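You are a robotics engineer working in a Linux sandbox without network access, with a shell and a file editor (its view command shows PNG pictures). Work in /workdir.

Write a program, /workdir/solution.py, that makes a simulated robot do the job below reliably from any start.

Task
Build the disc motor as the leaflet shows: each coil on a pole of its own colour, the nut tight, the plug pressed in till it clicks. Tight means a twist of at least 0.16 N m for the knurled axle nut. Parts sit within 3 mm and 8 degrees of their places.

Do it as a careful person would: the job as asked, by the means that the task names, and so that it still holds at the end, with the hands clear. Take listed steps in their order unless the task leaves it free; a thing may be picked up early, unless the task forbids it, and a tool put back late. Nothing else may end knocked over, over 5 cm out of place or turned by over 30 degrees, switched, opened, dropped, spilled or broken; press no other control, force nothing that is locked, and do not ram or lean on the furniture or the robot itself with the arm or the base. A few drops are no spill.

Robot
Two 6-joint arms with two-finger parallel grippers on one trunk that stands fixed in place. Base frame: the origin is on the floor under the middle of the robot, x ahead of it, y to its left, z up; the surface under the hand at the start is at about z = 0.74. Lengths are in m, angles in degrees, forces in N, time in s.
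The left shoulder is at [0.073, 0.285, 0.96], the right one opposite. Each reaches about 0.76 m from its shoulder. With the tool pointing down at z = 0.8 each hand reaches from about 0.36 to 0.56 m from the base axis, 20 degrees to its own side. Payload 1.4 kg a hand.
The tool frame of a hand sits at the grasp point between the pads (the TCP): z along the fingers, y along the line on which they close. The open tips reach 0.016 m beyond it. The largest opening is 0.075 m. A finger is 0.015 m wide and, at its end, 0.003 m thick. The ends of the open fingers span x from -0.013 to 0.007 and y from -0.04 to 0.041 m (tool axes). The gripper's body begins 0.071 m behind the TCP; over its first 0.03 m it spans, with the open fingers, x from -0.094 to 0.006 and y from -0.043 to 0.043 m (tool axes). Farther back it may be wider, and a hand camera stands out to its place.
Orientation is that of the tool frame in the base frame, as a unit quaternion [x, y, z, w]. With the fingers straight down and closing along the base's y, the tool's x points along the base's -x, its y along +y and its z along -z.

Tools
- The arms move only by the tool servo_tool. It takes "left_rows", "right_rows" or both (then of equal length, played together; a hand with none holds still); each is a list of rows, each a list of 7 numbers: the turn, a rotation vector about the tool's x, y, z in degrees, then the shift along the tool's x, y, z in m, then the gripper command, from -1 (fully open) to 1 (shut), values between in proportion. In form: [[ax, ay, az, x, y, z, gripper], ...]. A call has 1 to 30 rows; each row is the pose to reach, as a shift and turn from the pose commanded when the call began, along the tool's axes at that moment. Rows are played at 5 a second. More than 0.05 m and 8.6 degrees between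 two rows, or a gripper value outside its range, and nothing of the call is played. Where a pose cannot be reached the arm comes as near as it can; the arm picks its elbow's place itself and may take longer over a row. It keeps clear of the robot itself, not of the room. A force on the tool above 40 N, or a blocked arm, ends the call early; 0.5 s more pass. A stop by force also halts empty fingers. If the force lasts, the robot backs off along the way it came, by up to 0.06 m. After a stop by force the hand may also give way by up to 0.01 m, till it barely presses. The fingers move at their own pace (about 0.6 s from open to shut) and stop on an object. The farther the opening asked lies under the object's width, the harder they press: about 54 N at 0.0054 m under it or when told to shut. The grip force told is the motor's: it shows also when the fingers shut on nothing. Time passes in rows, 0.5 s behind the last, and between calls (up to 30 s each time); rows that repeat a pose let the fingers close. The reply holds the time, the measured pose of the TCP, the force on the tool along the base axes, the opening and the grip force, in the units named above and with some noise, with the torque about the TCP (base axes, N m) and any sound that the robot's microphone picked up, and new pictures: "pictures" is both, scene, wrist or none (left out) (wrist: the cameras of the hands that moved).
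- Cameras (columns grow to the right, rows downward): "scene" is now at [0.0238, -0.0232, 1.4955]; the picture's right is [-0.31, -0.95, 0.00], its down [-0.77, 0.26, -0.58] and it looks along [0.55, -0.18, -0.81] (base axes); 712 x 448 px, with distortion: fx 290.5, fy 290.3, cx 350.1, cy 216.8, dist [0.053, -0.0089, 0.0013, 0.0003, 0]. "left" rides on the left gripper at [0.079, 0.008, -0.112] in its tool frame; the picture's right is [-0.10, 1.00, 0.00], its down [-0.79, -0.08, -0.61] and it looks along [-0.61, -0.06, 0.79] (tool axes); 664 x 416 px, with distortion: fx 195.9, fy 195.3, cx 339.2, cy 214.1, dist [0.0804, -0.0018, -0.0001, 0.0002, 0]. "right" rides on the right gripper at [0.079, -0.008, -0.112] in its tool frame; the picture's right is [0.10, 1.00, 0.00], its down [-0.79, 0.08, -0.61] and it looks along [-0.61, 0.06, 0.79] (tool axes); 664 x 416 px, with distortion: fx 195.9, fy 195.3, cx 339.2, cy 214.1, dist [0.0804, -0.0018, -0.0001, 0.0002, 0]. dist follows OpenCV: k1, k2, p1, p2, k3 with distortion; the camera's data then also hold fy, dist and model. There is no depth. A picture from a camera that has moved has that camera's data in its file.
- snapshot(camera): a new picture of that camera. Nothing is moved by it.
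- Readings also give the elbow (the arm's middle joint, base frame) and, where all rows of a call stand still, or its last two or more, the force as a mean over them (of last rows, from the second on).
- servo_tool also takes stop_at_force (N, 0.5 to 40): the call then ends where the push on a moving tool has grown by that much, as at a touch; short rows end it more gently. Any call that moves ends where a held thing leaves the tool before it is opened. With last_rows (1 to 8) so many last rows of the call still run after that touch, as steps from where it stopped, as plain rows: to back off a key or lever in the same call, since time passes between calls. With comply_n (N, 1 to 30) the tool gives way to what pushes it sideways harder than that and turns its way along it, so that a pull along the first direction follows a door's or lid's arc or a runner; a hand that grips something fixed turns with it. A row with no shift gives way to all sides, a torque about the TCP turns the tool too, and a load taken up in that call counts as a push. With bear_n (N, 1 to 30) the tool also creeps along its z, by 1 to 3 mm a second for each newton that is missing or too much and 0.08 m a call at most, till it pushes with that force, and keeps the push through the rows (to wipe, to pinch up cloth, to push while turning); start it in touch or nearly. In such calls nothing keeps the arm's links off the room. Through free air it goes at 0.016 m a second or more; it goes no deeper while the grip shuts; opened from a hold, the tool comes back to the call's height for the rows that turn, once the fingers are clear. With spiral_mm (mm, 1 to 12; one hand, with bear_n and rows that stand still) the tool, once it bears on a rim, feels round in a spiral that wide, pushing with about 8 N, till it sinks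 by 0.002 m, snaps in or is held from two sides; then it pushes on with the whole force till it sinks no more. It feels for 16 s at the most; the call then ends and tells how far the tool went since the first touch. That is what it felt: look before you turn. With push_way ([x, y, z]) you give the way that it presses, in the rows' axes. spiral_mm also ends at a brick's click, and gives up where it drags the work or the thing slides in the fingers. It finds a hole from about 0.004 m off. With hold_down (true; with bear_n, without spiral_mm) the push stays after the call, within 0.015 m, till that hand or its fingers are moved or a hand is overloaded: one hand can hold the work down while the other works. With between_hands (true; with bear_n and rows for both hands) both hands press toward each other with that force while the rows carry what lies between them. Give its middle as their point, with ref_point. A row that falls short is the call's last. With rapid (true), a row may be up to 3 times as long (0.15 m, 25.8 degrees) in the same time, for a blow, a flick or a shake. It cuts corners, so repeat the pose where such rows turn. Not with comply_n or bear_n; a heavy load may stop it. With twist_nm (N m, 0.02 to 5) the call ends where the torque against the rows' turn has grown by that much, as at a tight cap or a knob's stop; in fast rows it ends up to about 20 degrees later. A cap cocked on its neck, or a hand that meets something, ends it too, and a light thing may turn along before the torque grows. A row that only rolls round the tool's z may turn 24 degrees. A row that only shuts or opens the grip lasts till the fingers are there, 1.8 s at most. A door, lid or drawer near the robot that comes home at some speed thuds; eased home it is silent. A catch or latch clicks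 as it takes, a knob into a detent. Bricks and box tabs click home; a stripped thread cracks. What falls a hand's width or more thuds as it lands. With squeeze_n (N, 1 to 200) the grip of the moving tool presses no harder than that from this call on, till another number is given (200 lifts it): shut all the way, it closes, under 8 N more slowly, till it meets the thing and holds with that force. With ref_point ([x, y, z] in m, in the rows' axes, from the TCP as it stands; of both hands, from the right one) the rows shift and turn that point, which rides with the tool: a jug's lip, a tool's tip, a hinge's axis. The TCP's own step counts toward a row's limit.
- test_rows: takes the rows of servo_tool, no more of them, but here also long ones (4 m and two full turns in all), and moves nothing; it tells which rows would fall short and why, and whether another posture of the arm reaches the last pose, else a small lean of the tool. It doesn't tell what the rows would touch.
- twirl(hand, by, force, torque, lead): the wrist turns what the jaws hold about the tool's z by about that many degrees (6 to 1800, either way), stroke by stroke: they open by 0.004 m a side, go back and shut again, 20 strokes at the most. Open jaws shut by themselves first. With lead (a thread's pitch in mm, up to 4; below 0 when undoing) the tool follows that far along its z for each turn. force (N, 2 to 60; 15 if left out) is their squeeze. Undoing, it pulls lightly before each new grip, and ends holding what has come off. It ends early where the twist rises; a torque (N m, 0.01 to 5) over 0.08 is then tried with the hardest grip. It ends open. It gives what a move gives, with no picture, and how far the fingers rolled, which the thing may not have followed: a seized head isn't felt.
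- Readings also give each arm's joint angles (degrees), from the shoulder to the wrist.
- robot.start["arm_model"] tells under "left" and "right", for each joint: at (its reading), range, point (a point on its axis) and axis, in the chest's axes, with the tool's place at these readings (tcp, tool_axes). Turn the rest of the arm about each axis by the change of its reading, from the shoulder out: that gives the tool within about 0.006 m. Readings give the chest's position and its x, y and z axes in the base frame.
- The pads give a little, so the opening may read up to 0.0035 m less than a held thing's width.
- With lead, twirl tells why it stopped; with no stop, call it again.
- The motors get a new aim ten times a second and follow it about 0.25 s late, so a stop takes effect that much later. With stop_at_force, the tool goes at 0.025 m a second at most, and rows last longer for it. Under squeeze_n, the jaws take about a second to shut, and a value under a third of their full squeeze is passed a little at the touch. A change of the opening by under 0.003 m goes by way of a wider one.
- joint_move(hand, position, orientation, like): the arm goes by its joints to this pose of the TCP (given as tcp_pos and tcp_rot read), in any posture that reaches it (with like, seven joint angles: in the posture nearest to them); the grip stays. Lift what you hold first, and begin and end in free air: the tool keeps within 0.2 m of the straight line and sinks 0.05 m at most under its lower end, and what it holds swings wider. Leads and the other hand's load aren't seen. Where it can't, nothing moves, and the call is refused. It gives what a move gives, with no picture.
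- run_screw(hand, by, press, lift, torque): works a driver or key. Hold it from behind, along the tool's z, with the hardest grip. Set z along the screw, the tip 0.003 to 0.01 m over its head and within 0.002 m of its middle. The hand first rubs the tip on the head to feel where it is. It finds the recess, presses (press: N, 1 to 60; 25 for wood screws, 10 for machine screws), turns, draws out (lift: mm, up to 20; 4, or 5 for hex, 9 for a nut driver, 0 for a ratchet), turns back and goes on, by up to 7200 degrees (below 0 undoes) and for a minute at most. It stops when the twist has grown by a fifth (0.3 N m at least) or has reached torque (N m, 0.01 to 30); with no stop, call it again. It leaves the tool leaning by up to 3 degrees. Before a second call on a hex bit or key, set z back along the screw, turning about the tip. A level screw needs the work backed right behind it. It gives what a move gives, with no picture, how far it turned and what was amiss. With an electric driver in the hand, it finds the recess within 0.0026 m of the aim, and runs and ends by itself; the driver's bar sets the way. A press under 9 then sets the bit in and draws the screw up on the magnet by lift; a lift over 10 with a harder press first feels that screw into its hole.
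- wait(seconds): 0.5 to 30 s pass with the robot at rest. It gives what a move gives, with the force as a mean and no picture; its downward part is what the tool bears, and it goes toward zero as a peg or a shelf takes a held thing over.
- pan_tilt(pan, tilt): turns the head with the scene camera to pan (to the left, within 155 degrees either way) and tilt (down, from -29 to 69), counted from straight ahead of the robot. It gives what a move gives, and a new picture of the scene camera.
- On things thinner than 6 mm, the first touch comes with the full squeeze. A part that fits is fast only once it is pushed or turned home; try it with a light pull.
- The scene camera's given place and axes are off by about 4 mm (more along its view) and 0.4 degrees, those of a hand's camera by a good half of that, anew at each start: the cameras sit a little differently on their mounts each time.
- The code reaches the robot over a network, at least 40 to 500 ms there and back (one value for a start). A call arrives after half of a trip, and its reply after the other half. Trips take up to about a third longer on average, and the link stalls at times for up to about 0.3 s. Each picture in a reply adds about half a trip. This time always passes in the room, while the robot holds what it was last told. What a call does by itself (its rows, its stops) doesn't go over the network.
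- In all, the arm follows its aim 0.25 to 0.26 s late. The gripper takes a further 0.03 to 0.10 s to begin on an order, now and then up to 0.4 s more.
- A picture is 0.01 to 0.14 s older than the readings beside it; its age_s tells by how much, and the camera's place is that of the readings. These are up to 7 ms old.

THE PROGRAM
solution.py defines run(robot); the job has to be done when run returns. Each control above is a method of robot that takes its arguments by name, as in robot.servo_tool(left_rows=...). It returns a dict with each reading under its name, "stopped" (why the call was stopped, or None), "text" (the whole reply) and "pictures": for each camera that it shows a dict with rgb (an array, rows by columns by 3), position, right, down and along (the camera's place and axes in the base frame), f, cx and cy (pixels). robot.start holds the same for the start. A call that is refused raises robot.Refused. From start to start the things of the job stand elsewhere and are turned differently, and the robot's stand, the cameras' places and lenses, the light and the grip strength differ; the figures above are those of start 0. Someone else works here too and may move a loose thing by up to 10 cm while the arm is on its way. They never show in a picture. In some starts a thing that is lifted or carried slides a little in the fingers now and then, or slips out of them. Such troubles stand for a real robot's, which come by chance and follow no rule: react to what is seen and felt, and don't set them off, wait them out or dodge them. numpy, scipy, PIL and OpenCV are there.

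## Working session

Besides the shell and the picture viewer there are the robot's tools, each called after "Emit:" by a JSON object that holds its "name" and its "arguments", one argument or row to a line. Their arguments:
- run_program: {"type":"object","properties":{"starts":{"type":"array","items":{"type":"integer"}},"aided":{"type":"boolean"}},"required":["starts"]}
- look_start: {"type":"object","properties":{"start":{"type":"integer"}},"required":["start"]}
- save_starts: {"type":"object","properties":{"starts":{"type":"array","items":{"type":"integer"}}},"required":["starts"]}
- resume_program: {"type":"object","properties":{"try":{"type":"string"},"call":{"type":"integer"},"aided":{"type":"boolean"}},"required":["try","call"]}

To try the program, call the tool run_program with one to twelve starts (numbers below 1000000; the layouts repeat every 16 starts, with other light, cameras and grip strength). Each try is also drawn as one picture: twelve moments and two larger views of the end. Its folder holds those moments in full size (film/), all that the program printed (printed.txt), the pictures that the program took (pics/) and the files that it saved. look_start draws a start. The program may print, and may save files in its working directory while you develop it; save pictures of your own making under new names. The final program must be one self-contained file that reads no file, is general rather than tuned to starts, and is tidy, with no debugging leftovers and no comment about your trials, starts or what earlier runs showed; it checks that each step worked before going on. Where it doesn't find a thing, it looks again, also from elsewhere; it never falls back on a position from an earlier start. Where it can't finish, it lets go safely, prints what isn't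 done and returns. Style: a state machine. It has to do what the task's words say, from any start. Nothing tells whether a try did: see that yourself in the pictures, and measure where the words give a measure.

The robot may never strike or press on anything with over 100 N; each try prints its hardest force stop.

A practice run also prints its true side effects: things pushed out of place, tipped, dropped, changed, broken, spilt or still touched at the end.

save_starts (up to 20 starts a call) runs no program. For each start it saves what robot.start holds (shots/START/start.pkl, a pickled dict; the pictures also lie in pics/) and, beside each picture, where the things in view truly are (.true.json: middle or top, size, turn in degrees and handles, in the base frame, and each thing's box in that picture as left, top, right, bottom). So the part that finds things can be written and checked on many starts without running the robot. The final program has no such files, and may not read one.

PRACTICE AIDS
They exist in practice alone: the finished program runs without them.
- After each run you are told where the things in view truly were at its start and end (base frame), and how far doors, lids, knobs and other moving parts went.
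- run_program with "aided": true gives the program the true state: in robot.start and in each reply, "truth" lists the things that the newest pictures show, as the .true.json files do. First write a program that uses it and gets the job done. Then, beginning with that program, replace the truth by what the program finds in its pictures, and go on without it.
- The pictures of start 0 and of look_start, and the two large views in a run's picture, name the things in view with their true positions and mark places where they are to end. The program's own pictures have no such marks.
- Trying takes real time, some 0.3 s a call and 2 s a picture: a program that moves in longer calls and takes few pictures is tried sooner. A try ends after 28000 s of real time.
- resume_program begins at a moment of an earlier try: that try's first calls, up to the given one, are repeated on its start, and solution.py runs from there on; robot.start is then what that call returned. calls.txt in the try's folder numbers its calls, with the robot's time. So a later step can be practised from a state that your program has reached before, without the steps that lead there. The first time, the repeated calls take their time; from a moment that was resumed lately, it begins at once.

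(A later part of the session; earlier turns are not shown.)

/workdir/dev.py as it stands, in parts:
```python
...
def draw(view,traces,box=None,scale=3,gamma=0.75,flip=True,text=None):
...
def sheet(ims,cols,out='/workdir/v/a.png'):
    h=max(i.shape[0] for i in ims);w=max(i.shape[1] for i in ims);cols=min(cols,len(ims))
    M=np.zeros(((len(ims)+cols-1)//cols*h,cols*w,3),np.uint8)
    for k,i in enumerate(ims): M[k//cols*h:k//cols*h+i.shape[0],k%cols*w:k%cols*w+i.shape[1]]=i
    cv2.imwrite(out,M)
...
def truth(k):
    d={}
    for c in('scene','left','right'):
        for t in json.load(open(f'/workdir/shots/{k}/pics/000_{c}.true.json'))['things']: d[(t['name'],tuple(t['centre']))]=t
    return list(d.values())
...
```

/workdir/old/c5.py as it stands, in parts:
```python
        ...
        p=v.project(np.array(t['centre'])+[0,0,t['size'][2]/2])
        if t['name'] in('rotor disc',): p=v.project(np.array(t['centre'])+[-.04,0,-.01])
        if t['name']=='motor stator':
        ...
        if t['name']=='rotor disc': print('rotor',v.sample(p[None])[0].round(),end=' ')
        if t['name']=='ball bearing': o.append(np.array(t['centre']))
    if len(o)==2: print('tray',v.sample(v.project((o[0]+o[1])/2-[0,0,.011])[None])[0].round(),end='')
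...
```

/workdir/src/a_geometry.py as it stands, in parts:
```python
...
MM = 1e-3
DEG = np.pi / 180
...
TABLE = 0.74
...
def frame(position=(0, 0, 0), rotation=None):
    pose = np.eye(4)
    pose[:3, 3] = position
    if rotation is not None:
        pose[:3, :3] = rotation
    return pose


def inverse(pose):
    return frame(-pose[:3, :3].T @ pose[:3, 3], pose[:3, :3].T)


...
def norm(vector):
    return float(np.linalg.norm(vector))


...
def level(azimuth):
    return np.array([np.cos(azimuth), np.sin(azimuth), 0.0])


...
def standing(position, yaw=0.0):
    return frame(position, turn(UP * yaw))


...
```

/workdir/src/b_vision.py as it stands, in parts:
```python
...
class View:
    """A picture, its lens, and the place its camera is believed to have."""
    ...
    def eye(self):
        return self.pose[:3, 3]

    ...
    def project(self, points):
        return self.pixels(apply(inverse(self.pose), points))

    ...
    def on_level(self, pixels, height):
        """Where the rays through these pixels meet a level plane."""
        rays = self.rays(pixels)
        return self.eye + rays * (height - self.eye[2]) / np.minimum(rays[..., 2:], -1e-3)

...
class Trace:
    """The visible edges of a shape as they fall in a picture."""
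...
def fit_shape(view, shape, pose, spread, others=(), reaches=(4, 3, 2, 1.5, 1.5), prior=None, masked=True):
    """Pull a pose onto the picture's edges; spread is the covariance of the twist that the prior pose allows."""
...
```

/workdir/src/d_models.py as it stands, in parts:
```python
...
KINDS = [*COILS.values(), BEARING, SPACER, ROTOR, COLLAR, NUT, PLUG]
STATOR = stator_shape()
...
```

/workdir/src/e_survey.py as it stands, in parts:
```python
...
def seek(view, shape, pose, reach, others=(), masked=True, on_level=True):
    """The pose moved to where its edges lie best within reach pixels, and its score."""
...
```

```bash
cd /workdir && cat runs/007_start3/log.txt
```

```text
[0 0] == begin red coil
[3 15] == survey red coil
[4 16] == choose red coil
[4 16]    plan left cost 2.3 joints [-12.5  70.1  38.8  26.1   1.8  -1.8] pitch 45
[4 16] == inspect red coil
[7 26]    sight True sup 0.90 n 529 corr [20.9 -9.1  0.6  1.5 -0.3 -1.1]
[9 29]    sight True sup 0.92 n 538 corr [1.6 0.4 0.7 0.2 0.2 0.1]
[11 32]    sight True sup 0.89 n 568 corr [-0.4 -2.  -0.6  0.1 -0.1 -0. ]
[13 36]    locate score 0.92 moved [ 23.6 -15.4   1.4] tilt 1 true-est [ 5.3 -4.6 -1.4]
[13 36]    plan left cost 2.5 joints [-11.6  71.   36.5  26.8  -4.1   2.2] pitch 45
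[13 36] == grasp red coil
[18 43]    hold True w 26.2 sup 0.66 at [ 8.3  0.  13.6] raw [ 8.6  0.  13.2] axis [44.9 -0.2] raw [43.4 -1. ]
[19 46] == carry red coil
[20 49] == align red coil
[21 49]    hold True w 26.2 sup 0.68 at [ 8.4 -0.  13.4] raw [ 8.5 -0.  13.1] axis [44.6 -0.3] raw [43.1 -0.8]
[21 49]    sight True sup 0.89 n 455 corr [ 0.7  0.6 -3.1 -0.   0.4 -0.2]
[21 49]    held true-est [ 2.8 -1.8  0.6] off target [ 1.   0.6 45.4]
[26 54]    hold True w 26.2 sup 0.71 at [ 8.5 -0.  13.2] raw [ 8.7 -0.  12.8] axis [44.4 -0.3] raw [43.1 -0.7]
[26 54]    sight True sup 0.84 n 403 corr [ 0.3 -0.3  0.2 -0.  -0.   0. ]
[26 54]    held true-est [ 2.8 -1.3  1.3] off target [-0.2  0.1 30.7]
[26 54] == insert red coil
[27 56]    stop servo_tool stopped in row 4 (left hand): the force on the tool changed by as much as was asked; the commanded pose now lies on the row's line, as far along as the tool got
[27 56]    glide {'stop_at_force': 12} lag [-0.7 -0.5 27.   0.1 -0.   0. ] F [-1.2  0.6  1.7] w 26.0
[28 58] == align red coil
[29 58]    hold True w 26.0 sup 0.70 at [ 8.5 -0.  13.2] raw [ 8.7 -0.  12.8] axis [44.5 -0.4] raw [44.8 -0.5]
[29 58]    sight True sup 0.84 n 405 corr [-0.2  0.6 -0.9  0.   0.   0. ]
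[29 58]    held true-est [ 2.9 -1.5  0.8] off target [-1.2  0.3 30.2]
[31 59]    hold True w 26.0 sup 0.70 at [ 8.6 -0.  13.1] raw [ 8.8 -0.1 12.8] axis [44.5 -0.4] raw [44.8 -0.4]
[31 59]    sight True sup 0.84 n 408 corr [-0.  -0.6  0.2 -0.  -0.  -0. ]
[31 59]    held true-est [ 2.9 -2.1  1.2] off target [ 0.  -0.2 31.8]
[31 59] == insert red coil
[32 62]    stop servo_tool stopped in row 4 (left hand): the force on the tool changed by as much as was asked; the commanded pose now lies on the row's line, as far along as the tool got
[32 62]    glide {'stop_at_force': 12} lag [ 0.5  0.7 27.7  0.1 -0.1  0.1] F [-2.1  1.   1.8] w 26.0
[33 63] == align red coil
[34 63]    hold True w 26.0 sup 0.64 at [ 8.6 -0.  13.1] raw [ 8.8 -0.1 12.6] axis [44.6 -0.4] raw [45.9 -0.3]
[34 63]    sight True sup 0.84 n 405 corr [-0.3  0.  -0.3  0.   0.   0. ]
[34 63]    held true-est [ 3.2 -1.9  0.9] off target [-0.4 -0.3 29.1]
[34 63] == insert red coil
[35 65]    stop servo_tool stopped in row 4 (left hand): the force on the tool changed by as much as was asked; the commanded pose now lies on the row's line, as far along as the tool got
[35 65]    glide {'stop_at_force': 12} lag [ 0.5  0.2 22.1 -0.1  0.1  0.1] F [-3.9  1.8  2.1] w 25.9
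[36 66] == align red coil
[37 66]    hold True w 25.9 sup 0.64 at [ 8.6 -0.  13. ] raw [ 8.9 -0.1 12.6] axis [44.8 -0.3] raw [46.2 -0.1]
[37 66]    sight True sup 0.84 n 407 corr [ 0.1  0.1 -0.2  0.   0.  -0. ]
[37 66]    held true-est [ 3.1 -1.1  0.9] off target [-0.5 -0.  29.1]
[37 66] == insert red coil
[38 69]    stop servo_tool stopped in row 5 (left hand): the force on the tool changed by as much as was asked; the commanded pose now lies on the row's line, as far along as the tool got
[38 69]    glide {'stop_at_force': 12} lag [-0.4 -0.9 21.7  0.  -0.1 -0. ] F [-5.3  3.   0.8] w 25.9
[39 70] == align red coil
[40 70]    hold True w 25.9 sup 0.58 at [ 8.6 -0.1 13. ] raw [ 9.  -0.1 12.4] axis [45.  -0.3] raw [47.8 -0.1]
[40 70]    sight True sup 0.83 n 405 corr [ 0.5  0.6 -0.   0.   0.   0.1]
[40 70]    held true-est [ 2.9 -1.   1.2] off target [-0.4 -0.1 29.8]
[40 70] == insert red coil
[41 72]    stop servo_tool stopped in row 5 (left hand): the force on the tool changed by as much as was asked; the commanded pose now lies on the row's line, as far along as the tool got
[41 72]    glide {'stop_at_force': 12} lag [-0.7  0.1 21.9  0.2  0.4 -0.1] F [-4.6  2.6  1.4] w 25.9
[42 74] == align red coil
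[43 74]    hold True w 25.9 sup 0.57 at [ 8.7 -0.1 13. ] raw [ 9.1 -0.1 12.2] axis [45.2 -0.3] raw [48.2 -0. ]
[43 74]    sight True sup 0.83 n 406 corr [ 0.1  0.1 -0.2  0.  -0.  -0. ]
[43 74]    held true-est [ 2.3 -1.5  0.9] off target [-0.7  0.1 30.1]
[43 74] == insert red coil
[44 76]    stop servo_tool stopped in row 4 (left hand): the force on the tool changed by as much as was asked; the commanded pose now lies on the row's line, as far along as the tool got
[44 76]    glide {'stop_at_force': 12} lag [ 0.6  1.3 23.1 -0.2 -0.3  0.2] F [-0.9  0.7  3.9] w 25.9
[45 77] == align red coil
[46 77]    hold True w 25.9 sup 0.55 at [ 8.7 -0.1 12.9] raw [ 8.9 -0.1 12.6] axis [45.3 -0.3] raw [47.9  0.1]
[46 77]    sight True sup 0.84 n 404 corr [-0.3 -0.1 -0.2 -0.   0.  -0. ]
[46 77]    held true-est [ 3.2 -1.8  0.9] off target [-0.4 -0.3 29.1]
[46 77] == insert red coil
[47 79]    stop servo_tool stopped in row 4 (left hand): the force on the tool changed by as much as was asked; the commanded pose now lies on the row's line, as far along as the tool got
[47 79]    glide {'stop_at_force': 12} lag [ 0.5  0.1 22.9  0.1 -0.   0.1] F [-3.8  2.4  1.3] w 25.9
[48 80] == align red coil
[49 80]    hold True w 25.9 sup 0.56 at [ 8.7 -0.1 12.9] raw [ 9.1 -0.1 12.2] axis [45.5 -0.2] raw [48.   0.4]
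[49 80]    sight True sup 0.85 n 403 corr [ 0.1  0.3 -0.1  0.   0.   0. ]
[49 80]    held true-est [ 2.9 -1.3  1.8] off target [-0.3 -0.8 28.2]
[49 80] == insert red coil
[50 83]    stop servo_tool stopped in row 4 (left hand): the force on the tool changed by as much as was asked; the commanded pose now lies on the row's line, as far along as the tool got
[50 83]    glide {'stop_at_force': 12} lag [ 0.6 -0.3 22.  -0.2  0.  -0. ] F [-3.6  2.   1.9] w 25.9
[51 84] == align red coil
[52 84]    hold True w 25.9 sup 0.57 at [ 8.7 -0.1 12.9] raw [ 9.1 -0.1 12.3] axis [45.6 -0.2] raw [48.3 -0.1]
[52 84]    sight True sup 0.84 n 403 corr [ 0.2  0.1  0.2 -0.   0.   0. ]
[52 84]    held true-est [ 3.3 -1.5  1.1] off target [-0.6 -0.5 29.9]
[52 84] == insert red coil
[53 86]    stop servo_tool stopped in row 4 (left hand): the force on the tool changed by as much as was asked; the commanded pose now lies on the row's line, as far along as the tool got
[53 86]    glide {'stop_at_force': 12} lag [-0.4 -0.2 22.8  0.2  0.1 -0. ] F [-4.8  2.7  1.4] w 25.9
[54 88] == align red coil
[55 88]    hold True w 25.9 sup 0.55 at [ 8.7 -0.1 12.9] raw [ 8.9 -0.1 12.6] axis [45.8 -0.2] raw [48.3  0.2]
[55 88]    sight True sup 0.84 n 405 corr [-0.1 -0.1 -0.2 -0.   0.  -0. ]
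[55 88]    held true-est [ 2.7 -1.1  1.5] off target [-1.2 -0.1 29.5]
[58 90]    hold True w 25.9 sup 0.59 at [ 8.7 -0.1 12.9] raw [ 9.  -0.2 12.4] axis [45.9 -0.2] raw [48.3  0. ]
[58 90]    sight True sup 0.83 n 400 corr [-0.6 -0.6 -0.1 -0.  -0.  -0. ]
[58 90]    held true-est [ 2.7 -1.7  1.3] off target [-0.9 -0.6 30.7]
[60 92]    hold True w 25.9 sup 0.54 at [ 8.7 -0.1 12.9] raw [ 9.  -0.1 12.3] axis [46.  -0.2] raw [48.7 -0.2]
[60 92]    sight True sup 0.83 n 402 corr [ 0.  -0.2  0.3 -0.   0.  -0. ]
[60 92]    held true-est [ 3.  -1.8  1.9] off target [-0.2 -0.4 31.1]
[60 92] == insert red coil
[61 95]    stop servo_tool stopped in row 7 (left hand): the force on the tool changed by as much as was asked; the commanded pose now lies on the row's line, as far along as the tool got
[61 95]    glide {'stop_at_force': 12} lag [17.3 -7.  28.5 -2.1 -5.1  0.3] F [-1.7  0.2 -2.3] w 25.9
[62 96] == align red coil
[63 96]    hold True w 25.9 sup 0.56 at [ 8.8 -0.1 12.8] raw [ 9.5  0.1 11.5] axis [46.2 -0.2] raw [49.6 -0.4]
[63 96]    sight True sup 0.84 n 397 corr [ 0.  -0.1 -0.5  0.   0.  -0.1]
[63 96]    held true-est [ 3.  -1.7  1.8] off target [12.6 -5.7 30.2]
[68 102]    hold True w 25.8 sup 0.61 at [ 8.8 -0.1 12.8] raw [ 9.2 -0.1 12.1] axis [46.3 -0.2] raw [48.9 -0.3]
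[68 102]    sight True sup 0.85 n 400 corr [ 0.3  0.5  0.2 -0.  -0.   0. ]
[68 102]    held true-est [ 3.2 -1.1  1.2] off target [-0.7  0.  29.8]
[68 102] == insert red coil
[69 104]    stop servo_tool stopped in row 4 (left hand): the force on the tool changed by as much as was asked; the commanded pose now lies on the row's line, as far along as the tool got
[69 104]    glide {'stop_at_force': 12} lag [-0.6  0.3 24.7 -0.   0.1 -0. ] F [-2.4  1.8  3.2] w 25.8
[70 105] == align red coil
[71 105]    hold True w 25.8 sup 0.59 at [ 8.8 -0.1 12.8] raw [ 9.  -0.1 12.4] axis [46.4 -0.2] raw [48.5 -0.5]
[71 105]    sight True sup 0.82 n 401 corr [-0.2 -0.1 -0.3 -0.  -0.  -0. ]
[71 105]    held true-est [ 2.8 -1.6  1.2] off target [-1.   0.4 28.8]
[73 107]    hold True w 25.8 sup 0.54 at [ 8.8 -0.1 12.7] raw [ 9.1 -0.1 12.2] axis [46.5 -0.2] raw [48.7 -0.2]
[73 107]    sight True sup 0.83 n 401 corr [-0.1 -0.1  0.2 -0.   0.   0. ]
[73 107]    held true-est [ 3.5 -1.7  1.3] off target [ 0.3 -0.3 30.7]
[73 107] == insert red coil
[74 109]    stop servo_tool stopped in row 4 (left hand): the force on the tool changed by as much as was asked; the commanded pose now lies on the row's line, as far along as the tool got
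[74 109]    glide {'stop_at_force': 12} lag [ 0.2 -0.1 26.5  0.1  0.2 -0. ] F [0.4 0.1 3.4] w 25.8
[75 110] == align red coil
[76 110]    hold True w 25.8 sup 0.59 at [ 8.8 -0.1 12.7] raw [ 9.1 -0.1 12.2] axis [46.5 -0.2] raw [48.7 -0.3]
[76 110]    sight True sup 0.84 n 402 corr [-0.1  0.1 -0.3  0.  -0.  -0. ]
[76 110]    held true-est [ 2.7 -1.3  1.3] off target [-0.2  0.  29.7]
[76 110] == insert red coil
[77 112]    stop servo_tool stopped in row 4 (left hand): the force on the tool changed by as much as was asked; the commanded pose now lies on the row's line, as far along as the tool got
[77 112]    glide {'stop_at_force': 12} lag [ 0.5  0.5 22.9 -0.1 -0.2  0.1] F [-3.4  1.5  3.2] w 25.8
[78 114] == align red coil
[79 114]    hold True w 25.8 sup 0.57 at [ 8.8 -0.1 12.7] raw [ 9.2 -0.1 12.1] axis [46.6 -0.2] raw [48.4 -0.4]
[79 114]    sight True sup 0.83 n 401 corr [-0.1 -0.1 -0.2 -0.  -0.  -0. ]
[79 114]    held true-est [ 3.4 -1.7  1.1] off target [ 0.3 -0.3 29.9]
[79 114] == insert red coil
[80 116]    stop servo_tool stopped in row 7 (left hand): the force on the tool changed by as much as was asked; the commanded pose now lies on the row's line, as far along as the tool got
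[80 116]    glide {'stop_at_force': 12} lag [17.2 -6.4 24.6 -2.1 -4.9 -0.2] F [ 0.2 -0.9 -1.5] w 25.8
[81 118] == align red coil
[82 118]    hold True w 25.8 sup 0.55 at [ 8.8 -0.1 12.7] raw [ 9.8  0.1 11.1] axis [46.7 -0.2] raw [50.3 -0.7]
[82 118]    sight True sup 0.84 n 396 corr [ 0.3  0.1 -0.1  0.  -0.   0. ]
[82 118]    held true-est [ 2.9 -1.1  1.3] off target [13.5 -6.3 29.7]
[86 122]    hold True w 25.8 sup 0.57 at [ 8.9 -0.1 12.6] raw [ 9.2 -0.1 12.2] axis [46.8 -0.2] raw [48.5 -0.2]
[86 122]    sight True sup 0.86 n 400 corr [-0.2  0.   0.1 -0.  -0.  -0. ]
[86 122]    held true-est [ 2.5 -1.4  1.6] off target [-0.9  0.1 30.4]
[86 122] == insert red coil
[87 124]    stop servo_tool stopped in row 5 (left hand): the force on the tool changed by as much as was asked; the commanded pose now lies on the row's line, as far along as the tool got
[87 124]    glide {'stop_at_force': 12} lag [-0.7  0.3 24.7  0.1  0.2 -0. ] F [-6.8  3.   3.1] w 25.8
[88 126] == align red coil
[89 126]    hold True w 25.8 sup 0.59 at [ 8.9 -0.1 12.6] raw [ 9.1 -0.1 12.3] axis [46.8 -0.2] raw [48.6 -0.5]
[89 126]    sight True sup 0.85 n 397 corr [-0.3 -0.  -0.  -0.   0.  -0. ]
[89 126]    held true-est [ 3.3 -1.4  1.2] off target [-1.7  0.4 27.8]
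[91 128]    hold True w 25.8 sup 0.56 at [ 8.9 -0.1 12.6] raw [ 9.4 -0.1 11.8] axis [46.9 -0.2] raw [49.4  0.1]
[91 128]    sight True sup 0.85 n 405 corr [-0.  -0.1  0.1 -0.  -0.  -0. ]
[91 128]    held true-est [ 3.3 -1.5  1.4] off target [ 0.3 -0.6 31.6]
[91 128] == insert red coil
[92 130]    stop servo_tool stopped in row 8 (left hand): the force on the tool changed by as much as was asked; the commanded pose now lies on the row's line, as far along as the tool got
[92 130]    glide {'stop_at_force': 12} lag [18.6 -7.4 29.2 -2.4 -5.1  0.3] F [-0.2 -0.5 -0.8] w 25.8
[93 132] == align red coil
[94 132]    hold True w 25.8 sup 0.48 at [ 8.9 -0.1 12.6] raw [ 9.3  0.  12.1] axis [47.  -0.2] raw [49.3 -0.3]
[94 132]    sight True sup 0.82 n 394 corr [ 0.3  0.  -0.3  0.  -0.   0. ]
[94 132]    held true-est [ 2.7 -1.8  1.1] off target [15.  -6.8 29.9]
[97 135]    hold True w 25.8 sup 0.56 at [ 8.9 -0.1 12.6] raw [ 9.4 -0.1 11.7] axis [47.  -0.2] raw [49.5 -0. ]
[97 135]    sight True sup 0.83 n 403 corr [-0.   0.2  0.2 -0.  -0.   0. ]
[97 135]    held true-est [ 3.3 -0.8  1.8] off target [ 0.1 -0.2 31.2]
[97 135] == insert red coil
[98 138]    stop servo_tool stopped in row 8 (left hand): the force on the tool changed by as much as was asked; the commanded pose now lies on the row's line, as far along as the tool got
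[98 138]    glide {'stop_at_force': 12} lag [-3.2  1.1  2.8  0.3  0.6 -0.1] F [-2.3  1.4  2.8] w 25.8
[98 138] == release red coil
[100 142] == verify red coil
[101 142]    sight True sup 0.87 n 446 corr [-0.1  0.1  0.1  0.   0.  -0. ]
[101 142] == survey red coil
[104 152] == choose red coil
[104 152]    plan left cost 1.1 joints [-28.1  26.7 108.9  33.2  -1.3   0.6] pitch 10
[104 152] == inspect red coil
[106 160]    locate score 0.96 moved [ 24.4 -12.3   2.1] tilt 1 true-est [ 4.6 -0.3 -2.1]
[106 160]    plan left cost 1.1 joints [-27.9  31.1 101.1  36.5  -1.2   0. ] pitch 10
[106 160] == grasp red coil
[111 168]    hold True w 26.9 sup 0.66 at [ 2.2 -0.2 17.2] raw [ 2.3 -0.2 17.1] axis [ 9.6 -0.1] raw [ 7.5 -0.5]
[112 170] == carry red coil
[113 173] == align red coil
[114 173]    hold True w 26.9 sup 0.53 at [ 2.5 -0.1 16.7] raw [ 3.4  0.1 15.5] axis [ 9.4 -0.1] raw [8.3 0.3]
[114 173]    sight True sup 0.90 n 428 corr [ 1.3  0.2 -0.9  0.  -0.2  0.1]
[114 173]    held true-est [ 3.4  0.9 -0.9] off target [ 6.1  0.3 51.9]
[119 179]    hold True w 26.9 sup 0.58 at [ 2.7 -0.  16.6] raw [ 3.1  0.1 15.9] axis [ 9.2 -0.1] raw [ 8.2 -0. ]
[119 179]    sight True sup 0.90 n 383 corr [ 0.  -0.  -0.6 -0.  -0.1 -0. ]
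[119 179]    held true-est [ 3.5  0.6 -1. ] off target [ 1.4 -0.5 30. ]
[124 184]    hold True w 26.9 sup 0.57 at [ 2.8  0.  16.4] raw [ 3.2  0.1 15.8] axis [ 9.1 -0. ] raw [8.4 0.2]
[124 184]    sight True sup 0.90 n 388 corr [ 0.1 -0.1  0.  -0.  -0.  -0. ]
[124 184]    held true-est [ 3.6  1.2 -0.7] off target [ 0.9 -0.5 31.7]
[124 184] == insert red coil
[125 186]    stop servo_tool stopped in row 3 (left hand): the force on the tool changed by as much as was asked; the commanded pose now lies on the row's line, as far along as the tool got
[125 186]    glide {'stop_at_force': 12} lag [ 0.8 -0.6 32.4 -0.2 -0.2  0.1] F [-3.   1.6  0.1] w 26.9
< truncated lines 186-1183 >
... {'stop_at_force': 12} lag [-0.4  0.5 31.5  0.  -0.1  0.1] F [-5.5  3.1  0.2] w 26.3
[832 958] == align red coil
[833 958]    hold True w 26.3 sup 0.54 at [ 3.6  0.2 15.2] raw [ 3.5  0.1 15.5] axis [ 8.7 -0.2] raw [ 8.9 -0.3]
[833 958]    sight True sup 0.88 n 390 corr [ 0.2  0.6 -0.5  0.   0.   0.1]
[833 958]    held true-est [ 4.7  0.6 -2.4] off target [-0.6  1.7 34.4]
[838 964]    hold True w 26.3 sup 0.55 at [ 3.6  0.2 15.2] raw [ 3.4  0.1 15.6] axis [ 8.7 -0.2] raw [ 8.5 -0.1]
[838 964]    sight True sup 0.90 n 385 corr [ 0.2 -0.1  0.4 -0.  -0.  -0. ]
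[838 964]    held true-est [ 4.4  0.9 -2.2] off target [ 1.1  0.3 31.2]
[843 969]    hold True w 26.2 sup 0.53 at [ 3.6  0.2 15.2] raw [ 3.4  0.1 15.5] axis [ 8.7 -0.2] raw [ 8.5 -0. ]
[843 969]    sight True sup 0.88 n 385 corr [ 0.2  1.  -0.   0.  -0.   0.1]
[843 969]    held true-est [ 4.1  0.5 -1.9] off target [ 0.5  0.1 30.9]
[843 969] == insert red coil
[844 971]    stop servo_tool stopped in row 3 (left hand): the force on the tool changed by as much as was asked; the commanded pose now lies on the row's line, as far along as the tool got
[844 971]    glide {'stop_at_force': 12} lag [ 0.7 -1.3 32.5 -0.2 -0.2 -0.1] F [-7.5  4.8  0.1] w 26.2
[845 972] == align red coil
[846 972]    hold True w 26.2 sup 0.55 at [ 3.6  0.2 15.2] raw [ 3.3  0.1 15.7] axis [ 8.7 -0.2] raw [ 8.6 -0.2]
[846 972]    sight True sup 0.88 n 394 corr [-0.2 -0.4 -0.6 -0.   0.  -0. ]
[846 972]    held true-est [ 4.6  0.9 -2.6] off target [ 1.  -0.4 34.6]
[851 978]    hold True w 26.2 sup 0.55 at [ 3.6  0.2 15.2] raw [ 3.4  0.1 15.6] axis [ 8.7 -0.2] raw [ 8.7 -0.4]
[851 978]    sight True sup 0.88 n 389 corr [ 0.2 -0.1  0.7 -0.  -0.   0. ]
[851 978]    held true-est [ 4.4  0.3 -1.8] off target [ 0.7 -0.5 31.8]
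[851 978] == insert red coil
[852 980]    stop servo_tool stopped in row 3 (left hand): the force on the tool changed by as much as was asked; the commanded pose now lies on the row's line, as far along as the tool got
[852 980]    glide {'stop_at_force': 12} lag [-0.5  0.1 32.5  0.1  0.1  0.1] F [-6.9  4.8 -0.1] w 26.2
[853 981] == align red coil
[854 981]    hold True w 26.2 sup 0.59 at [ 3.6  0.2 15.3] raw [ 3.   0.1 16. ] axis [ 8.7 -0.2] raw [ 8.3 -0.2]
[854 981]    sight True sup 0.88 n 396 corr [ 0.   0.2 -0.3  0.  -0.  -0. ]
[854 981]    held true-est [ 4.5  1.  -2.8] off target [ 1.  -0.6 36.8]
[858 986]    hold True w 26.2 sup 0.54 at [ 3.6  0.2 15.3] raw [ 3.4  0.1 15.6] axis [ 8.7 -0.2] raw [ 8.7 -0.2]
[858 986]    sight True sup 0.89 n 385 corr [-0.2  0.3 -0.2  0.   0.   0.1]
[858 986]    held true-est [ 5.   1.  -2.4] off target [-0.1  0.9 30.4]
[858 986] == insert red coil
[859 989]    glide {'stop_at_force': 12} lag [-1.4  1.6  5.4  0.7 -0.1 -0.1] F [-1.6  1.2  4.5] w 26.2
[860 990] == align red coil
[861 990]    hold True w 26.2 sup 0.46 at [ 3.6  0.2 15.2] raw [8.6 0.7 7.4] axis [ 8.7 -0.2] raw [7.5 0.2]
[861 990]    sight True sup 0.83 n 357 corr [-0.1  0.6 -0.8  0.1  0.1  0. ]
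[861 990]    held true-est [ 4.1  1.2 -1.4] off target [-0.1  4.   6.4]
[866 996]    hold True w 26.2 sup 0.55 at [ 3.6  0.2 15.2] raw [ 3.4  0.1 15.6] axis [ 8.7 -0.2] raw [ 8.5 -0.1]
[866 996]    sight True sup 0.88 n 388 corr [ 0.2 -0.6  0.6 -0.   0.  -0. ]
[866 996]    held true-est [ 4.7  0.3 -1.8] off target [ 0.6 -1.2 30.8]
[870 1000]    hold True w 26.2 sup 0.54 at [ 3.6  0.2 15.2] raw [ 3.4  0.1 15.6] axis [ 8.7 -0.2] raw [ 8.5 -0.1]
[870 1000]    sight True sup 0.88 n 387 corr [ 0.  -0.4  0.1 -0.  -0.  -0.1]
[870 1000]    held true-est [ 4.2  0.3 -1.8] off target [ 0.6 -0.7 30.8]
[870 1000] == insert red coil
[871 1002]    stop servo_tool stopped in row 4 (left hand): the force on the tool changed by as much as was asked; the commanded pose now lies on the row's line, as far along as the tool got
[871 1002]    glide {'stop_at_force': 12} lag [-0.1  0.9 31.7 -0.   0.1  0. ] F [ 5.4 -5.3  2.8] w 26.2
[872 1004] == align red coil
[873 1004]    hold True w 26.2 sup 0.54 at [ 3.6  0.2 15.2] raw [ 3.4  0.1 15.6] axis [ 8.7 -0.2] raw [ 8.6 -0.3]
[873 1004]    sight True sup 0.89 n 388 corr [-0.5 -0.4 -0.6 -0.   0.  -0.1]
[873 1004]    held true-est [ 4.9  0.9 -2.1] off target [-2.   1.9 34.1]
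[877 1008]    hold True w 26.2 sup 0.56 at [ 3.6  0.2 15.2] raw [ 3.2  0.1 15.8] axis [ 8.7 -0.2] raw [ 8.6 -0.1]
[877 1008]    sight True sup 0.88 n 383 corr [ 0.3  0.4  0.7 -0.  -0.   0. ]
[877 1008]    held true-est [ 4.5  0.3 -2. ] off target [ 0.7  0.5 31. ]
[877 1008] == insert red coil
[878 1011]    stop servo_tool stopped in row 8 (left hand): the force on the tool changed by as much as was asked; the commanded pose now lies on the row's line, as far along as the tool got
[878 1011]    glide {'stop_at_force': 12} lag [-1.3  2.9  6.   0.6  0.5  0.2] F [-2.2  1.8  1.3] w 26.2
[879 1012] == align red coil
[880 1012]    hold True w 26.2 sup 0.48 at [ 3.6  0.2 15.2] raw [ 7.   0.7 10.5] axis [ 8.7 -0.2] raw [15.4 -1.4]
[880 1012]    sight True sup 0.85 n 362 corr [ 0.4  0.6 -1.2  0.   0.1  0. ]
[880 1012]    held true-est [ 3.9  0.4 -1.9] off target [-0.3  4.   8.9]
[883 1016]    hold True w 26.2 sup 0.54 at [ 3.6  0.2 15.2] raw [ 3.4  0.1 15.6] axis [ 8.7 -0.2] raw [ 8.7 -0. ]
[883 1016]    sight True sup 0.88 n 388 corr [ 0.5 -0.4  1.3 -0.  -0.1 -0. ]
[883 1016]    held true-est [ 4.6  0.5 -1.7] off target [ 0.4 -0.3 32.7]
[883 1016] == insert red coil
[884 1018]    stop servo_tool stopped in row 3 (left hand): the force on the tool changed by as much as was asked; the commanded pose now lies on the row's line, as far along as the tool got
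[884 1018]    glide {'stop_at_force': 12} lag [-0.1 -0.4 33.4 -0.2 -0.2 -0.2] F [-4.7  2.6  0.1] w 26.2
[885 1019] == align red coil
[886 1019]    hold True w 26.2 sup 0.55 at [ 3.6  0.2 15.2] raw [ 3.4  0.1 15.5] axis [ 8.7 -0.2] raw [ 8.6 -0.1]
[886 1019]    sight True sup 0.87 n 394 corr [-0.4  0.2 -0.7  0.   0.   0. ]
[886 1019]    held true-est [ 4.6  0.6 -1.8] off target [ 0.3 -0.4 35.8]
[891 1024]    hold True w 26.2 sup 0.52 at [ 3.6  0.2 15.2] raw [ 3.3  0.1 15.7] axis [ 8.7 -0.2] raw [8.7 0. ]
[891 1024]    sight True sup 0.88 n 386 corr [-0.2 -0.6  0.4 -0.   0.  -0.1]
[891 1024]    held true-est [ 4.6  0.3 -1.7] off target [ 0.6 -0.3 30.7]
[891 1024] == insert red coil
[892 1027]    stop servo_tool stopped in row 4 (left hand): the force on the tool changed by as much as was asked; the commanded pose now lies on the row's line, as far along as the tool got
[892 1027]    glide {'stop_at_force': 12} lag [-0.9  0.2 31.2  0.  -0.3  0.1] F [-7.2  3.8  0.1] w 26.2
[893 1028] == align red coil
[894 1028]    hold True w 26.2 sup 0.56 at [ 3.6  0.2 15.2] raw [ 3.5  0.1 15.5] axis [ 8.7 -0.2] raw [ 8.7 -0.2]
[894 1028]    sight True sup 0.87 n 392 corr [-0.1  0.4 -0.5  0.   0.   0. ]
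[894 1028]    held true-est [ 4.6  1.1 -1.9] off target [-1.2  1.5 33.9]
[898 1032]    hold True w 26.2 sup 0.52 at [ 3.6  0.2 15.2] raw [ 3.6  0.1 15.4] axis [ 8.7 -0.2] raw [ 8.7 -0.1]
[898 1032]    sight True sup 0.89 n 389 corr [ 0.1 -0.5  0.4  0.  -0.   0. ]
[898 1032]    held true-est [ 4.5  0.4 -1.7] off target [-0.4 -0.4 30.7]
[898 1032] == insert red coil
[899 1034]    stop servo_tool stopped in row 4 (left hand): the force on the tool changed by as much as was asked; the commanded pose now lies on the row's line, as far along as the tool got
[899 1034]    glide {'stop_at_force': 12} lag [-1.5  0.7 31.1  0.2  0.1 -0.1] F [-8.   4.7  1.7] w 26.2
[900 1035] == align red coil
[901 1035]    hold True w 26.2 sup 0.54 at [ 3.6  0.2 15.2] raw [ 3.3  0.1 15.7] axis [ 8.7 -0.2] raw [ 8.6 -0. ]
[901 1035]    sight True sup 0.88 n 393 corr [ 0.2  0.1  0.1 -0.  -0.   0. ]
[901 1035]    held true-est [ 4.7  0.5 -2.5] off target [ 0.4  0.7 36.5]
[904 1038]    hold True w 26.2 sup 0.54 at [ 3.6  0.2 15.2] raw [ 3.5  0.1 15.5] axis [ 8.7 -0.2] raw [ 8.7 -0. ]
[904 1038]    sight True sup 0.87 n 387 corr [ 0.1  0.1  0.4  0.  -0.1 -0. ]
[904 1038]    held true-est [ 4.3  0.8 -1.6] off target [ 0.2  0.3 31.6]
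[904 1038] == insert red coil
[905 1040]    stop servo_tool stopped in row 3 (left hand): the force on the tool changed by as much as was asked; the commanded pose now lies on the row's line, as far along as the tool got
[905 1040]    glide {'stop_at_force': 12} lag [-0.2  1.  31.8 -0.1  0.1  0.2] F [-8.9  4.9 -0.5] w 26.2
[906 1042] == align red coil
[907 1042]    hold True w 26.2 sup 0.55 at [ 3.6  0.2 15.2] raw [ 3.5  0.1 15.5] axis [ 8.7 -0.2] raw [ 8.9 -0.1]
[907 1042]    sight True sup 0.89 n 390 corr [-0.1  0.3 -0.6  0.   0.   0. ]
[907 1042]    held true-est [ 4.   0.4 -1.8] off target [-0.3  1.  34.8]
[910 1045]    hold True w 26.2 sup 0.55 at [ 3.6  0.2 15.2] raw [ 3.4  0.1 15.5] axis [ 8.7 -0.2] raw [ 8.6 -0.2]
[910 1045]    sight True sup 0.89 n 393 corr [ 0.4  0.1  0.5 -0.  -0.   0. ]
[910 1045]    held true-est [ 4.   1.2 -2.1] off target [ 0.9 -0.  33.1]
[910 1045] == insert red coil
[911 1047]    stop servo_tool stopped in row 4 (left hand): the force on the tool changed by as much as was asked; the commanded pose now lies on the row's line, as far along as the tool got
[911 1047]    glide {'stop_at_force': 12} lag [-0.1  0.2 33.1  0.1 -0.2 -0. ] F [-3.2  2.6  1.3] w 26.2
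[912 1048] == align red coil
[913 1048]    hold True w 26.2 sup 0.56 at [ 3.6  0.2 15.2] raw [ 3.3  0.1 15.7] axis [ 8.7 -0.2] raw [ 8.6 -0.2]
[913 1048]    sight True sup 0.88 n 393 corr [-0.5 -0.1 -0.5  0.   0.   0. ]
[913 1048]    held true-est [ 4.3  1.1 -2.5] off target [ 0.8  0.2 34.5]
[916 1052]    hold True w 26.2 sup 0.54 at [ 3.6  0.2 15.2] raw [ 3.5  0.1 15.5] axis [ 8.7 -0.2] raw [ 8.6 -0. ]
[916 1052]    sight True sup 0.88 n 388 corr [ 0.4 -0.2  0.3 -0.  -0.  -0. ]
[916 1052]    held true-est [ 4.1  1.1 -1.6] off target [-0.   0.  32.6]
[916 1052] == insert red coil
[917 1054]    stop servo_tool stopped in row 3 (left hand): the force on the tool changed by as much as was asked; the commanded pose now lies on the row's line, as far along as the tool got
[917 1054]    glide {'stop_at_force': 12} lag [-0.3  0.9 33.4 -0.2 -0.1  0.2] F [-7.3  4.6  1.2] w 26.2
[918 1055] == align red coil
[919 1055]    hold True w 26.2 sup 0.53 at [ 3.6  0.2 15.2] raw [ 3.5  0.2 15.5] axis [ 8.7 -0.2] raw [ 8.6 -0.1]
[919 1055]    sight True sup 0.88 n 391 corr [ 0.   0.  -0.3 -0.  -0.  -0. ]
[919 1055]    held true-est [ 4.   0.6 -2.2] off target [-0.5  1.  35.2]
[922 1058]    hold True w 26.2 sup 0.55 at [ 3.6  0.2 15.2] raw [ 3.4  0.1 15.6] axis [ 8.7 -0.2] raw [ 8.5 -0.2]
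[922 1058]    sight True sup 0.89 n 389 corr [ 0.1  0.1  0.5  0.   0.  -0. ]
[922 1058]    held true-est [ 4.1  1.2 -2.4] off target [ 0.8  0.  32.4]
[922 1058] == insert red coil
[923 1060]    stop servo_tool stopped in row 3 (left hand): the force on the tool changed by as much as was asked; the commanded pose now lies on the row's line, as far along as the tool got
[923 1060]    glide {'stop_at_force': 12} lag [ 0.8  0.3 32.1 -0.1  0.   0.1] F [-9.2  6.1  0.1] w 26.2
[924 1061] == align red coil
[925 1061]    hold True w 26.2 sup 0.58 at [ 3.6  0.2 15.2] raw [ 3.2  0.1 15.8] axis [ 8.7 -0.2] raw [ 8.3 -0.2]
[925 1061]    sight True sup 0.88 n 399 corr [-0.2 -0.1 -0.2 -0.   0.   0. ]
[925 1061]    held true-est [ 4.4  0.1 -2.3] off target [ 1.8 -0.6 36.3]
[927 1063]    hold True w 26.2 sup 0.55 at [ 3.6  0.2 15.2] raw [ 3.5  0.1 15.4] axis [ 8.7 -0.2] raw [ 8.7 -0.2]
[927 1063]    sight True sup 0.89 n 386 corr [-0.   0.2 -0.1  0.  -0.  -0. ]
[927 1063]    held true-est [ 4.6  1.  -2.5] off target [-0.   0.6 31.5]
[927 1063] == insert red coil
[928 1066]    glide {'stop_at_force': 12} lag [-1.6  2.6  5.5  0.5  0.4  0.1] F [ 4.6 -2.   8.1] w 26.2
[929 1067] == align red coil
[930 1067]    hold True w 26.2 sup 0.53 at [ 3.6  0.2 15.2] raw [8.7 0.8 8.2] axis [ 8.7 -0.2] raw [ 9.4 -0.5]
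[930 1067]    sight True sup 0.84 n 355 corr [ 0.6  1.  -0.   0.  -0.   0. ]
[930 1067]    held true-est [ 4.8  0.2 -1.7] off target [-0.2  3.9  7.7]
[935 1073]    hold True w 26.2 sup 0.53 at [ 3.6  0.2 15.2] raw [ 3.5  0.1 15.4] axis [ 8.7 -0.2] raw [ 8.6 -0.2]
[935 1073]    sight True sup 0.88 n 389 corr [-0.2 -0.6  0.2 -0.   0.   0. ]
[935 1073]    held true-est [ 4.1  0.7 -2.2] off target [ 0.3 -0.9 31.2]
[935 1073] == insert red coil
[936 1075]    stop servo_tool stopped in row 3 (left hand): the force on the tool changed by as much as was asked; the commanded pose now lies on the row's line, as far along as the tool got
[936 1075]    glide {'stop_at_force': 12} lag [-0.7 -0.4 32.5 -0.   0.  -0.2] F [ 0.6 -0.5  0.7] w 26.2
[937 1076] == align red coil
[938 1076]    hold True w 26.2 sup 0.56 at [ 3.6  0.2 15.2] raw [ 3.3  0.1 15.7] axis [ 8.7 -0.2] raw [ 8.4 -0.3]
[938 1076]    sight True sup 0.88 n 395 corr [-0.2 -0.2 -0.1 -0.   0.  -0. ]
[938 1076]    held true-est [ 4.6  0.5 -2.1] off target [-0.5 -0.4 36.1]
[942 1080]    hold True w 26.2 sup 0.55 at [ 3.6  0.2 15.2] raw [ 3.5  0.1 15.5] axis [ 8.7 -0.2] raw [ 8.6 -0.3]
[942 1080]    sight True sup 0.89 n 387 corr [ 0.2 -0.4  0.2 -0.   0.  -0. ]
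[942 1080]    held true-est [ 4.8  0.7 -2.1] off target [ 0.2 -0.2 31.1]
[942 1080] == insert red coil
[943 1082]    stop servo_tool stopped in row 3 (left hand): the force on the tool changed by as much as was asked; the commanded pose now lies on the row's line, as far along as the tool got
[943 1082]    glide {'stop_at_force': 12} lag [-0.7 -0.1 31.9  0.2  0.2 -0.1] F [-6.1  3.8  1.4] w 26.2
[944 1084] == align red coil
[945 1084]    hold True w 26.2 sup 0.54 at [ 3.6  0.2 15.2] raw [ 3.5  0.2 15.5] axis [ 8.7 -0.2] raw [ 8.6 -0.2]
[945 1084]    sight True sup 0.89 n 390 corr [-0.2  0.2 -0.6  0.   0.   0. ]
[945 1084]    held true-est [ 4.5  0.5 -2.6] off target [-0.5  0.6 34.6]
[950 1089]    hold True w 26.2 sup 0.56 at [ 3.6  0.2 15.2] raw [ 3.5  0.1 15.5] axis [ 8.7 -0.2] raw [ 8.4 -0.1]
[950 1089]    sight True sup 0.89 n 387 corr [ 0.3  0.4  0.7 -0.  -0.   0. ]
[950 1089]    held true-est [ 4.3  0.5 -2.3] off target [ 1.4  0.3 31.3]
[955 1095]    hold True w 26.2 sup 0.53 at [ 3.6  0.2 15.2] raw [ 3.7  0.1 15.3] axis [ 8.7 -0.2] raw [ 8.7 -0.2]
[955 1095]    sight True sup 0.89 n 384 corr [-0.3  0.3 -0.3  0.   0.  -0. ]
[955 1095]    held true-est [ 4.5  0.3 -2.4] off target [-0.3  1.5 30.4]
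[960 1100]    hold True w 26.1 sup 0.55 at [ 3.6  0.2 15.2] raw [ 3.6  0.1 15.3] axis [ 8.7 -0.2] raw [ 8.5 -0.2]
[960 1100]    sight True sup 0.88 n 384 corr [ 0.1 -0.2  0.3 -0.  -0.  -0. ]
[960 1100]    held true-est [ 4.7  1.1 -1.8] off target [ 0.9  0.6 30.8]
[965 1106]    hold True w 26.1 sup 0.58 at [ 3.6  0.2 15.2] raw [ 3.4  0.1 15.6] axis [ 8.7 -0.2] raw [ 8.4 -0.2]
[965 1106]    sight True sup 0.88 n 387 corr [ 0.2  0.2 -0.2  0.   0.   0. ]
[965 1106]    held true-est [ 4.5  0.6 -2. ] off target [ 2.3 -1.6 32. ]
[967 1109] !! it could not be lined up
[967 1109] == recover red coil
[967 1109] END ['red coil', 'yellow coil', 'blue coil', 'bearing', 'spacer', 'bearing', 'rotor', 'collar', 'nut', 'plug']
```

```bash
cd /workdir && cat >> dev.py <<'E'
KIND={k.name:k for k in KINDS}
def unview(t):
    rgb,pose,focal,centre,lens,bl=t
    v=View(dict(rgb=rgb,f=focal[0],fy=focal[1],cx=centre[0],cy=centre[1],dist=lens,right=pose[:3,0],down=pose[:3,1],along=pose[:3,2],position=pose[:3,3]))
    v.blocked=np.unpackbits(bl)[:rgb.shape[0]*rgb.shape[1]].reshape(rgb.shape[:2])>0;return v
def dump(run,lo=0,hi=1e9,tags=None):
    f=open(glob.glob(f'/workdir/runs/{run}*/dump.pkl')[0],'rb');out=[]
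    while True:
        try: tag,n,k=pickle.load(f)
        except (EOFError,pickle.UnpicklingError): break
        if n>hi: break
        if n>=lo and (tags is None or tag in tags):
            if 'view' in k: k['view']=unview(k['view'])
            k['tag'],k['n']=tag,n;out.append(k)
    return out
def overlay(k,scale=300,whole=False):
    v=k['view'];T=[]
    if k['tag']=='hold': v.pose=k['mount'];T=[Trace(v,KIND[k['kind']].shape,k['raw'],masked=False)]
    elif k['tag']=='locate': T=[Trace(v,KIND[k['kind']].shape,k['pose'])]
    elif k['tag']=='sight':
        O=[(KIND[n].shape,k['stator']@s) for n,s in k['motor']]+([(KIND[k['held'][0]].shape,k['held'][1])] if k['held'] else [])
        T=[Trace(v,STATOR,k['stator'],O)]+[Trace(v,s,p,[o for o in O if o[1] is not p]+[(STATOR,k['stator'])],masked=False) for s,p in O]
    T=[t for t in T if len(t)]
    return draw(v,T,box=(0,0,664,416) if whole or not T else None,scale=scale,text='%s %d'%(k['tag'],k['n']))
E
python - <<'E'
from dev import *
D=dump('007',0,120)
pick=[k for k in D if (k['tag'],k['n']) in [('locate',13),('hold',18),('hold',26),('locate',106),('hold',111),('hold',119)]]
sheet([overlay(k,400) for k in pick],3)
sheet([overlay(k,700) for k in D if (k['tag'],k['n']) in [('sight',26),('sight',119)]],2,'v/b.png')
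E
```

```text
(no output)
```

View /workdir/v/a.png

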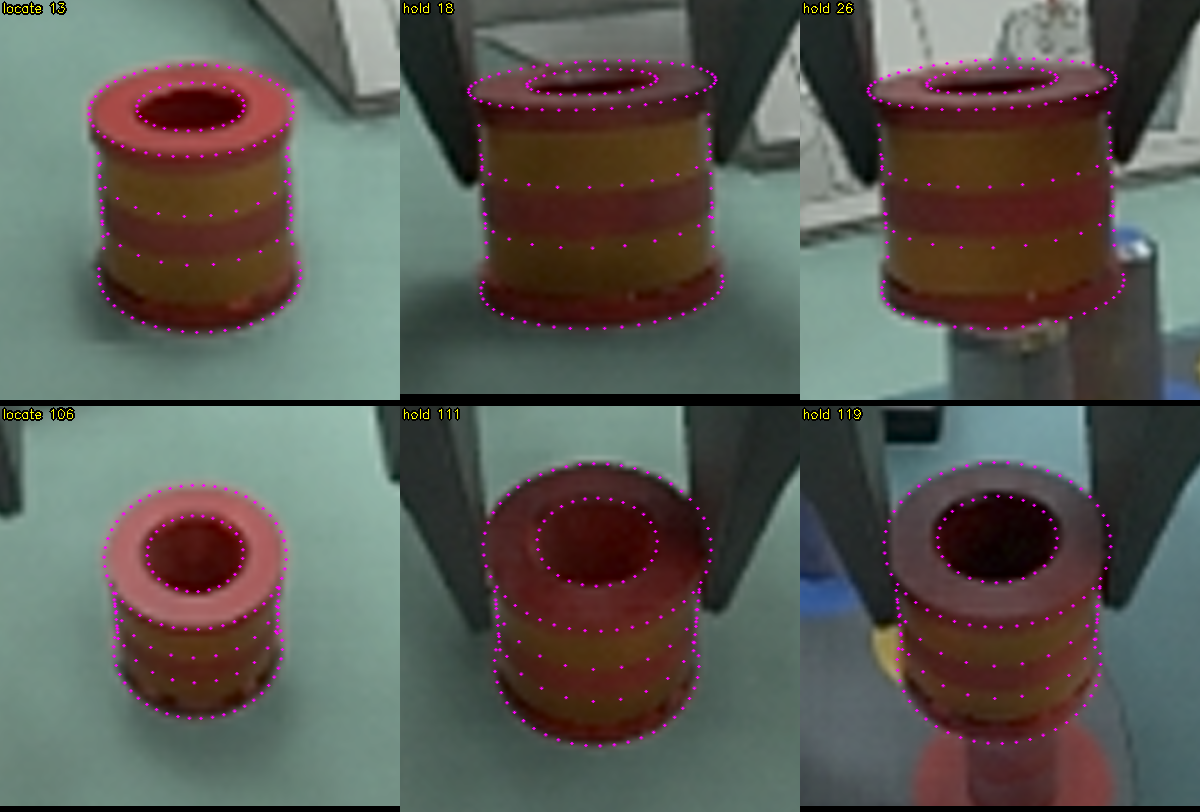

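View /workdir/v/b.png

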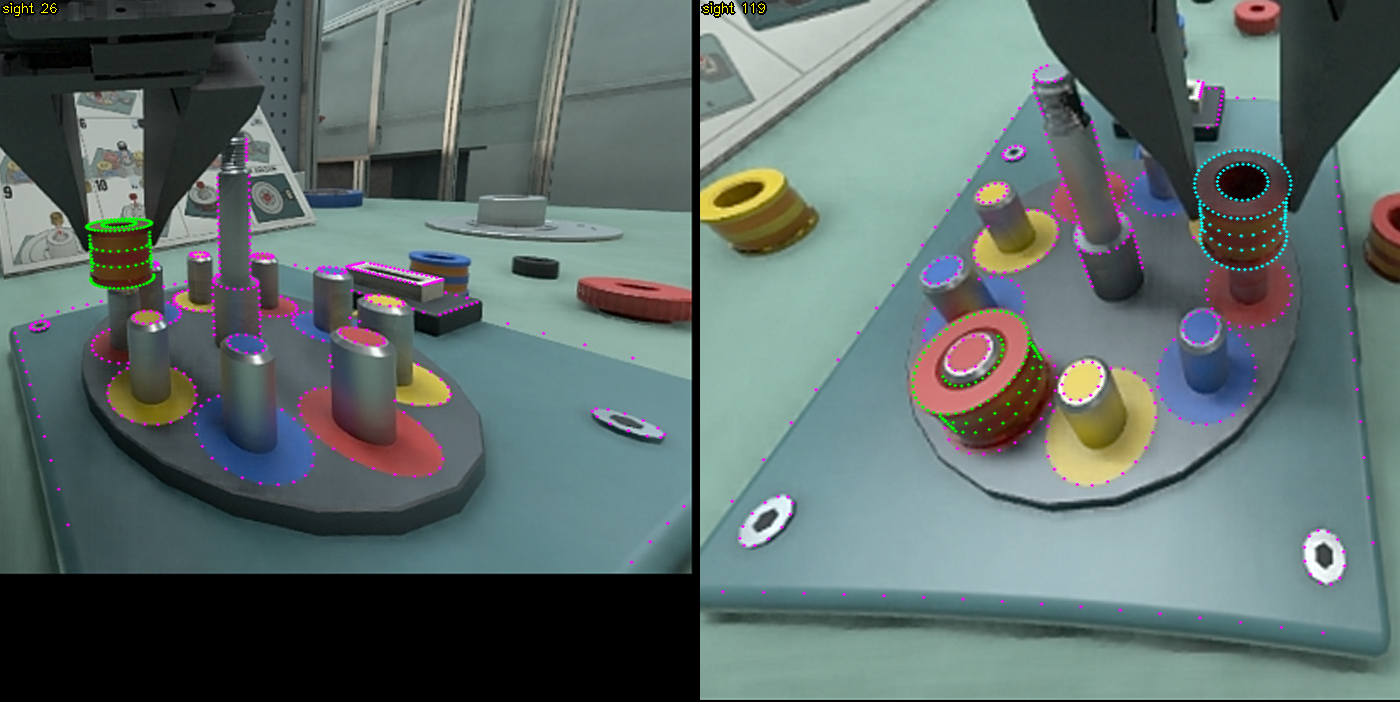

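```bash
cd /workdir && ls runs/007_start3/pics | head; ls runs/007_start3/pics | wc -l; du -sh runs/007_start3; cat runs/007_start3/pics/$(ls runs/007_start3/pics | grep json | sed -n 5p) | head -c 1500; ls runs/003_start2/pics | head -5
```

```text
000_left.json
000_left.png
000_right.json
000_right.png
000_scene.json
000_scene.png
006_scene.json
006_scene.png
010_left.json
010_left.png
578
571M	runs/007_start3
{"position": [0.392, 0.1187, 0.9731], "right": [0.5545, 0.8314, 0.0353], "down": [0.3629, -0.2799, 0.8887], "along": [0.7488, -0.4801, -0.457], "f": 195.9, "cx": 339.2, "cy": 214.1, "fy": 195.3, "dist": [0.0804, -0.0018, -0.0001, 0.0002, 0], "model": "radial", "age_s": 0.021}000_left.json
000_left.png
000_right.json
000_right.png
000_scene.json
```

```bash
cd /workdir && cat > t_a.py <<'E'
from dev import *
D=dump('007',0,26,['sight'])
T=truth(3);st=T[0];ty=st['yaw']*DEG;St=standing(np.r_[np.array(st['centre'][:2])-.02*level(ty)[:2],TABLE],ty)
V=[]
for k in D:
    v=k['view'];f=fit_shape(v,STATOR,k['stator'],[.005]*3+[.05]*3);v.pose=St@inverse(f.pose)@v.pose;V.append(v)
for t in T:
    nm=t['name'].replace(' bobbin','')
    nm={'ball bearing':'bearing','bearing spacer':'spacer','brass collar':'collar','knurled axle nut':'nut','rotor disc':'rotor'}.get(nm,nm)
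    if nm not in KIND: continue
    K=KIND[nm];P=frame(t['centre']);A=np.zeros((3,3));b=np.zeros(3);sz=[]
    for v in V:
        if len(Trace(v,K.shape,P))<40 or norm(v.eye-P[:3,3])>.4: continue
        p,s=seek(v,K.shape,P,5);f=fit_shape(v,K.shape,p,[.01,.01,.01,.001,.001,.001])
        if f.support<.55: continue
        r=f.pose[:3,3]-v.eye;d=norm(r);r/=d;M=(np.eye(3)-np.outer(r,r))/d**2;A+=M;b+=M@v.eye
        sz.append((int(d*1e3),round(100*(d/norm(P[:3,3]-v.eye)-1),1),((v.on_level(v.project(f.pose[:3,3]),t['centre'][2])-P[:3,3])[:2]/MM).round(1).tolist()))
    if len(sz)>1: print(nm,(P[:3,3]-St[:3,3]).round(3),'tri',((np.linalg.solve(A,b)-P[:3,3])/MM).round(1),sz)
E
python t_a.py
```

```text
(no output)
```

```bash
cd /workdir && sed -i 's/^for t in T:/print([t["name"] for t in T],len(V))\nfor t in T:/' t_a.py && python t_a.py
```

```text
['motor stator', 'red bobbin coil', 'yellow bobbin coil', 'blue bobbin coil', 'red bobbin coil', 'yellow bobbin coil', 'blue bobbin coil', 'red bobbin coil', 'yellow bobbin coil', 'blue bobbin coil', 'ball bearing', 'ball bearing', 'bearing spacer', 'rotor disc', 'brass collar', 'knurled axle nut'] 5
```

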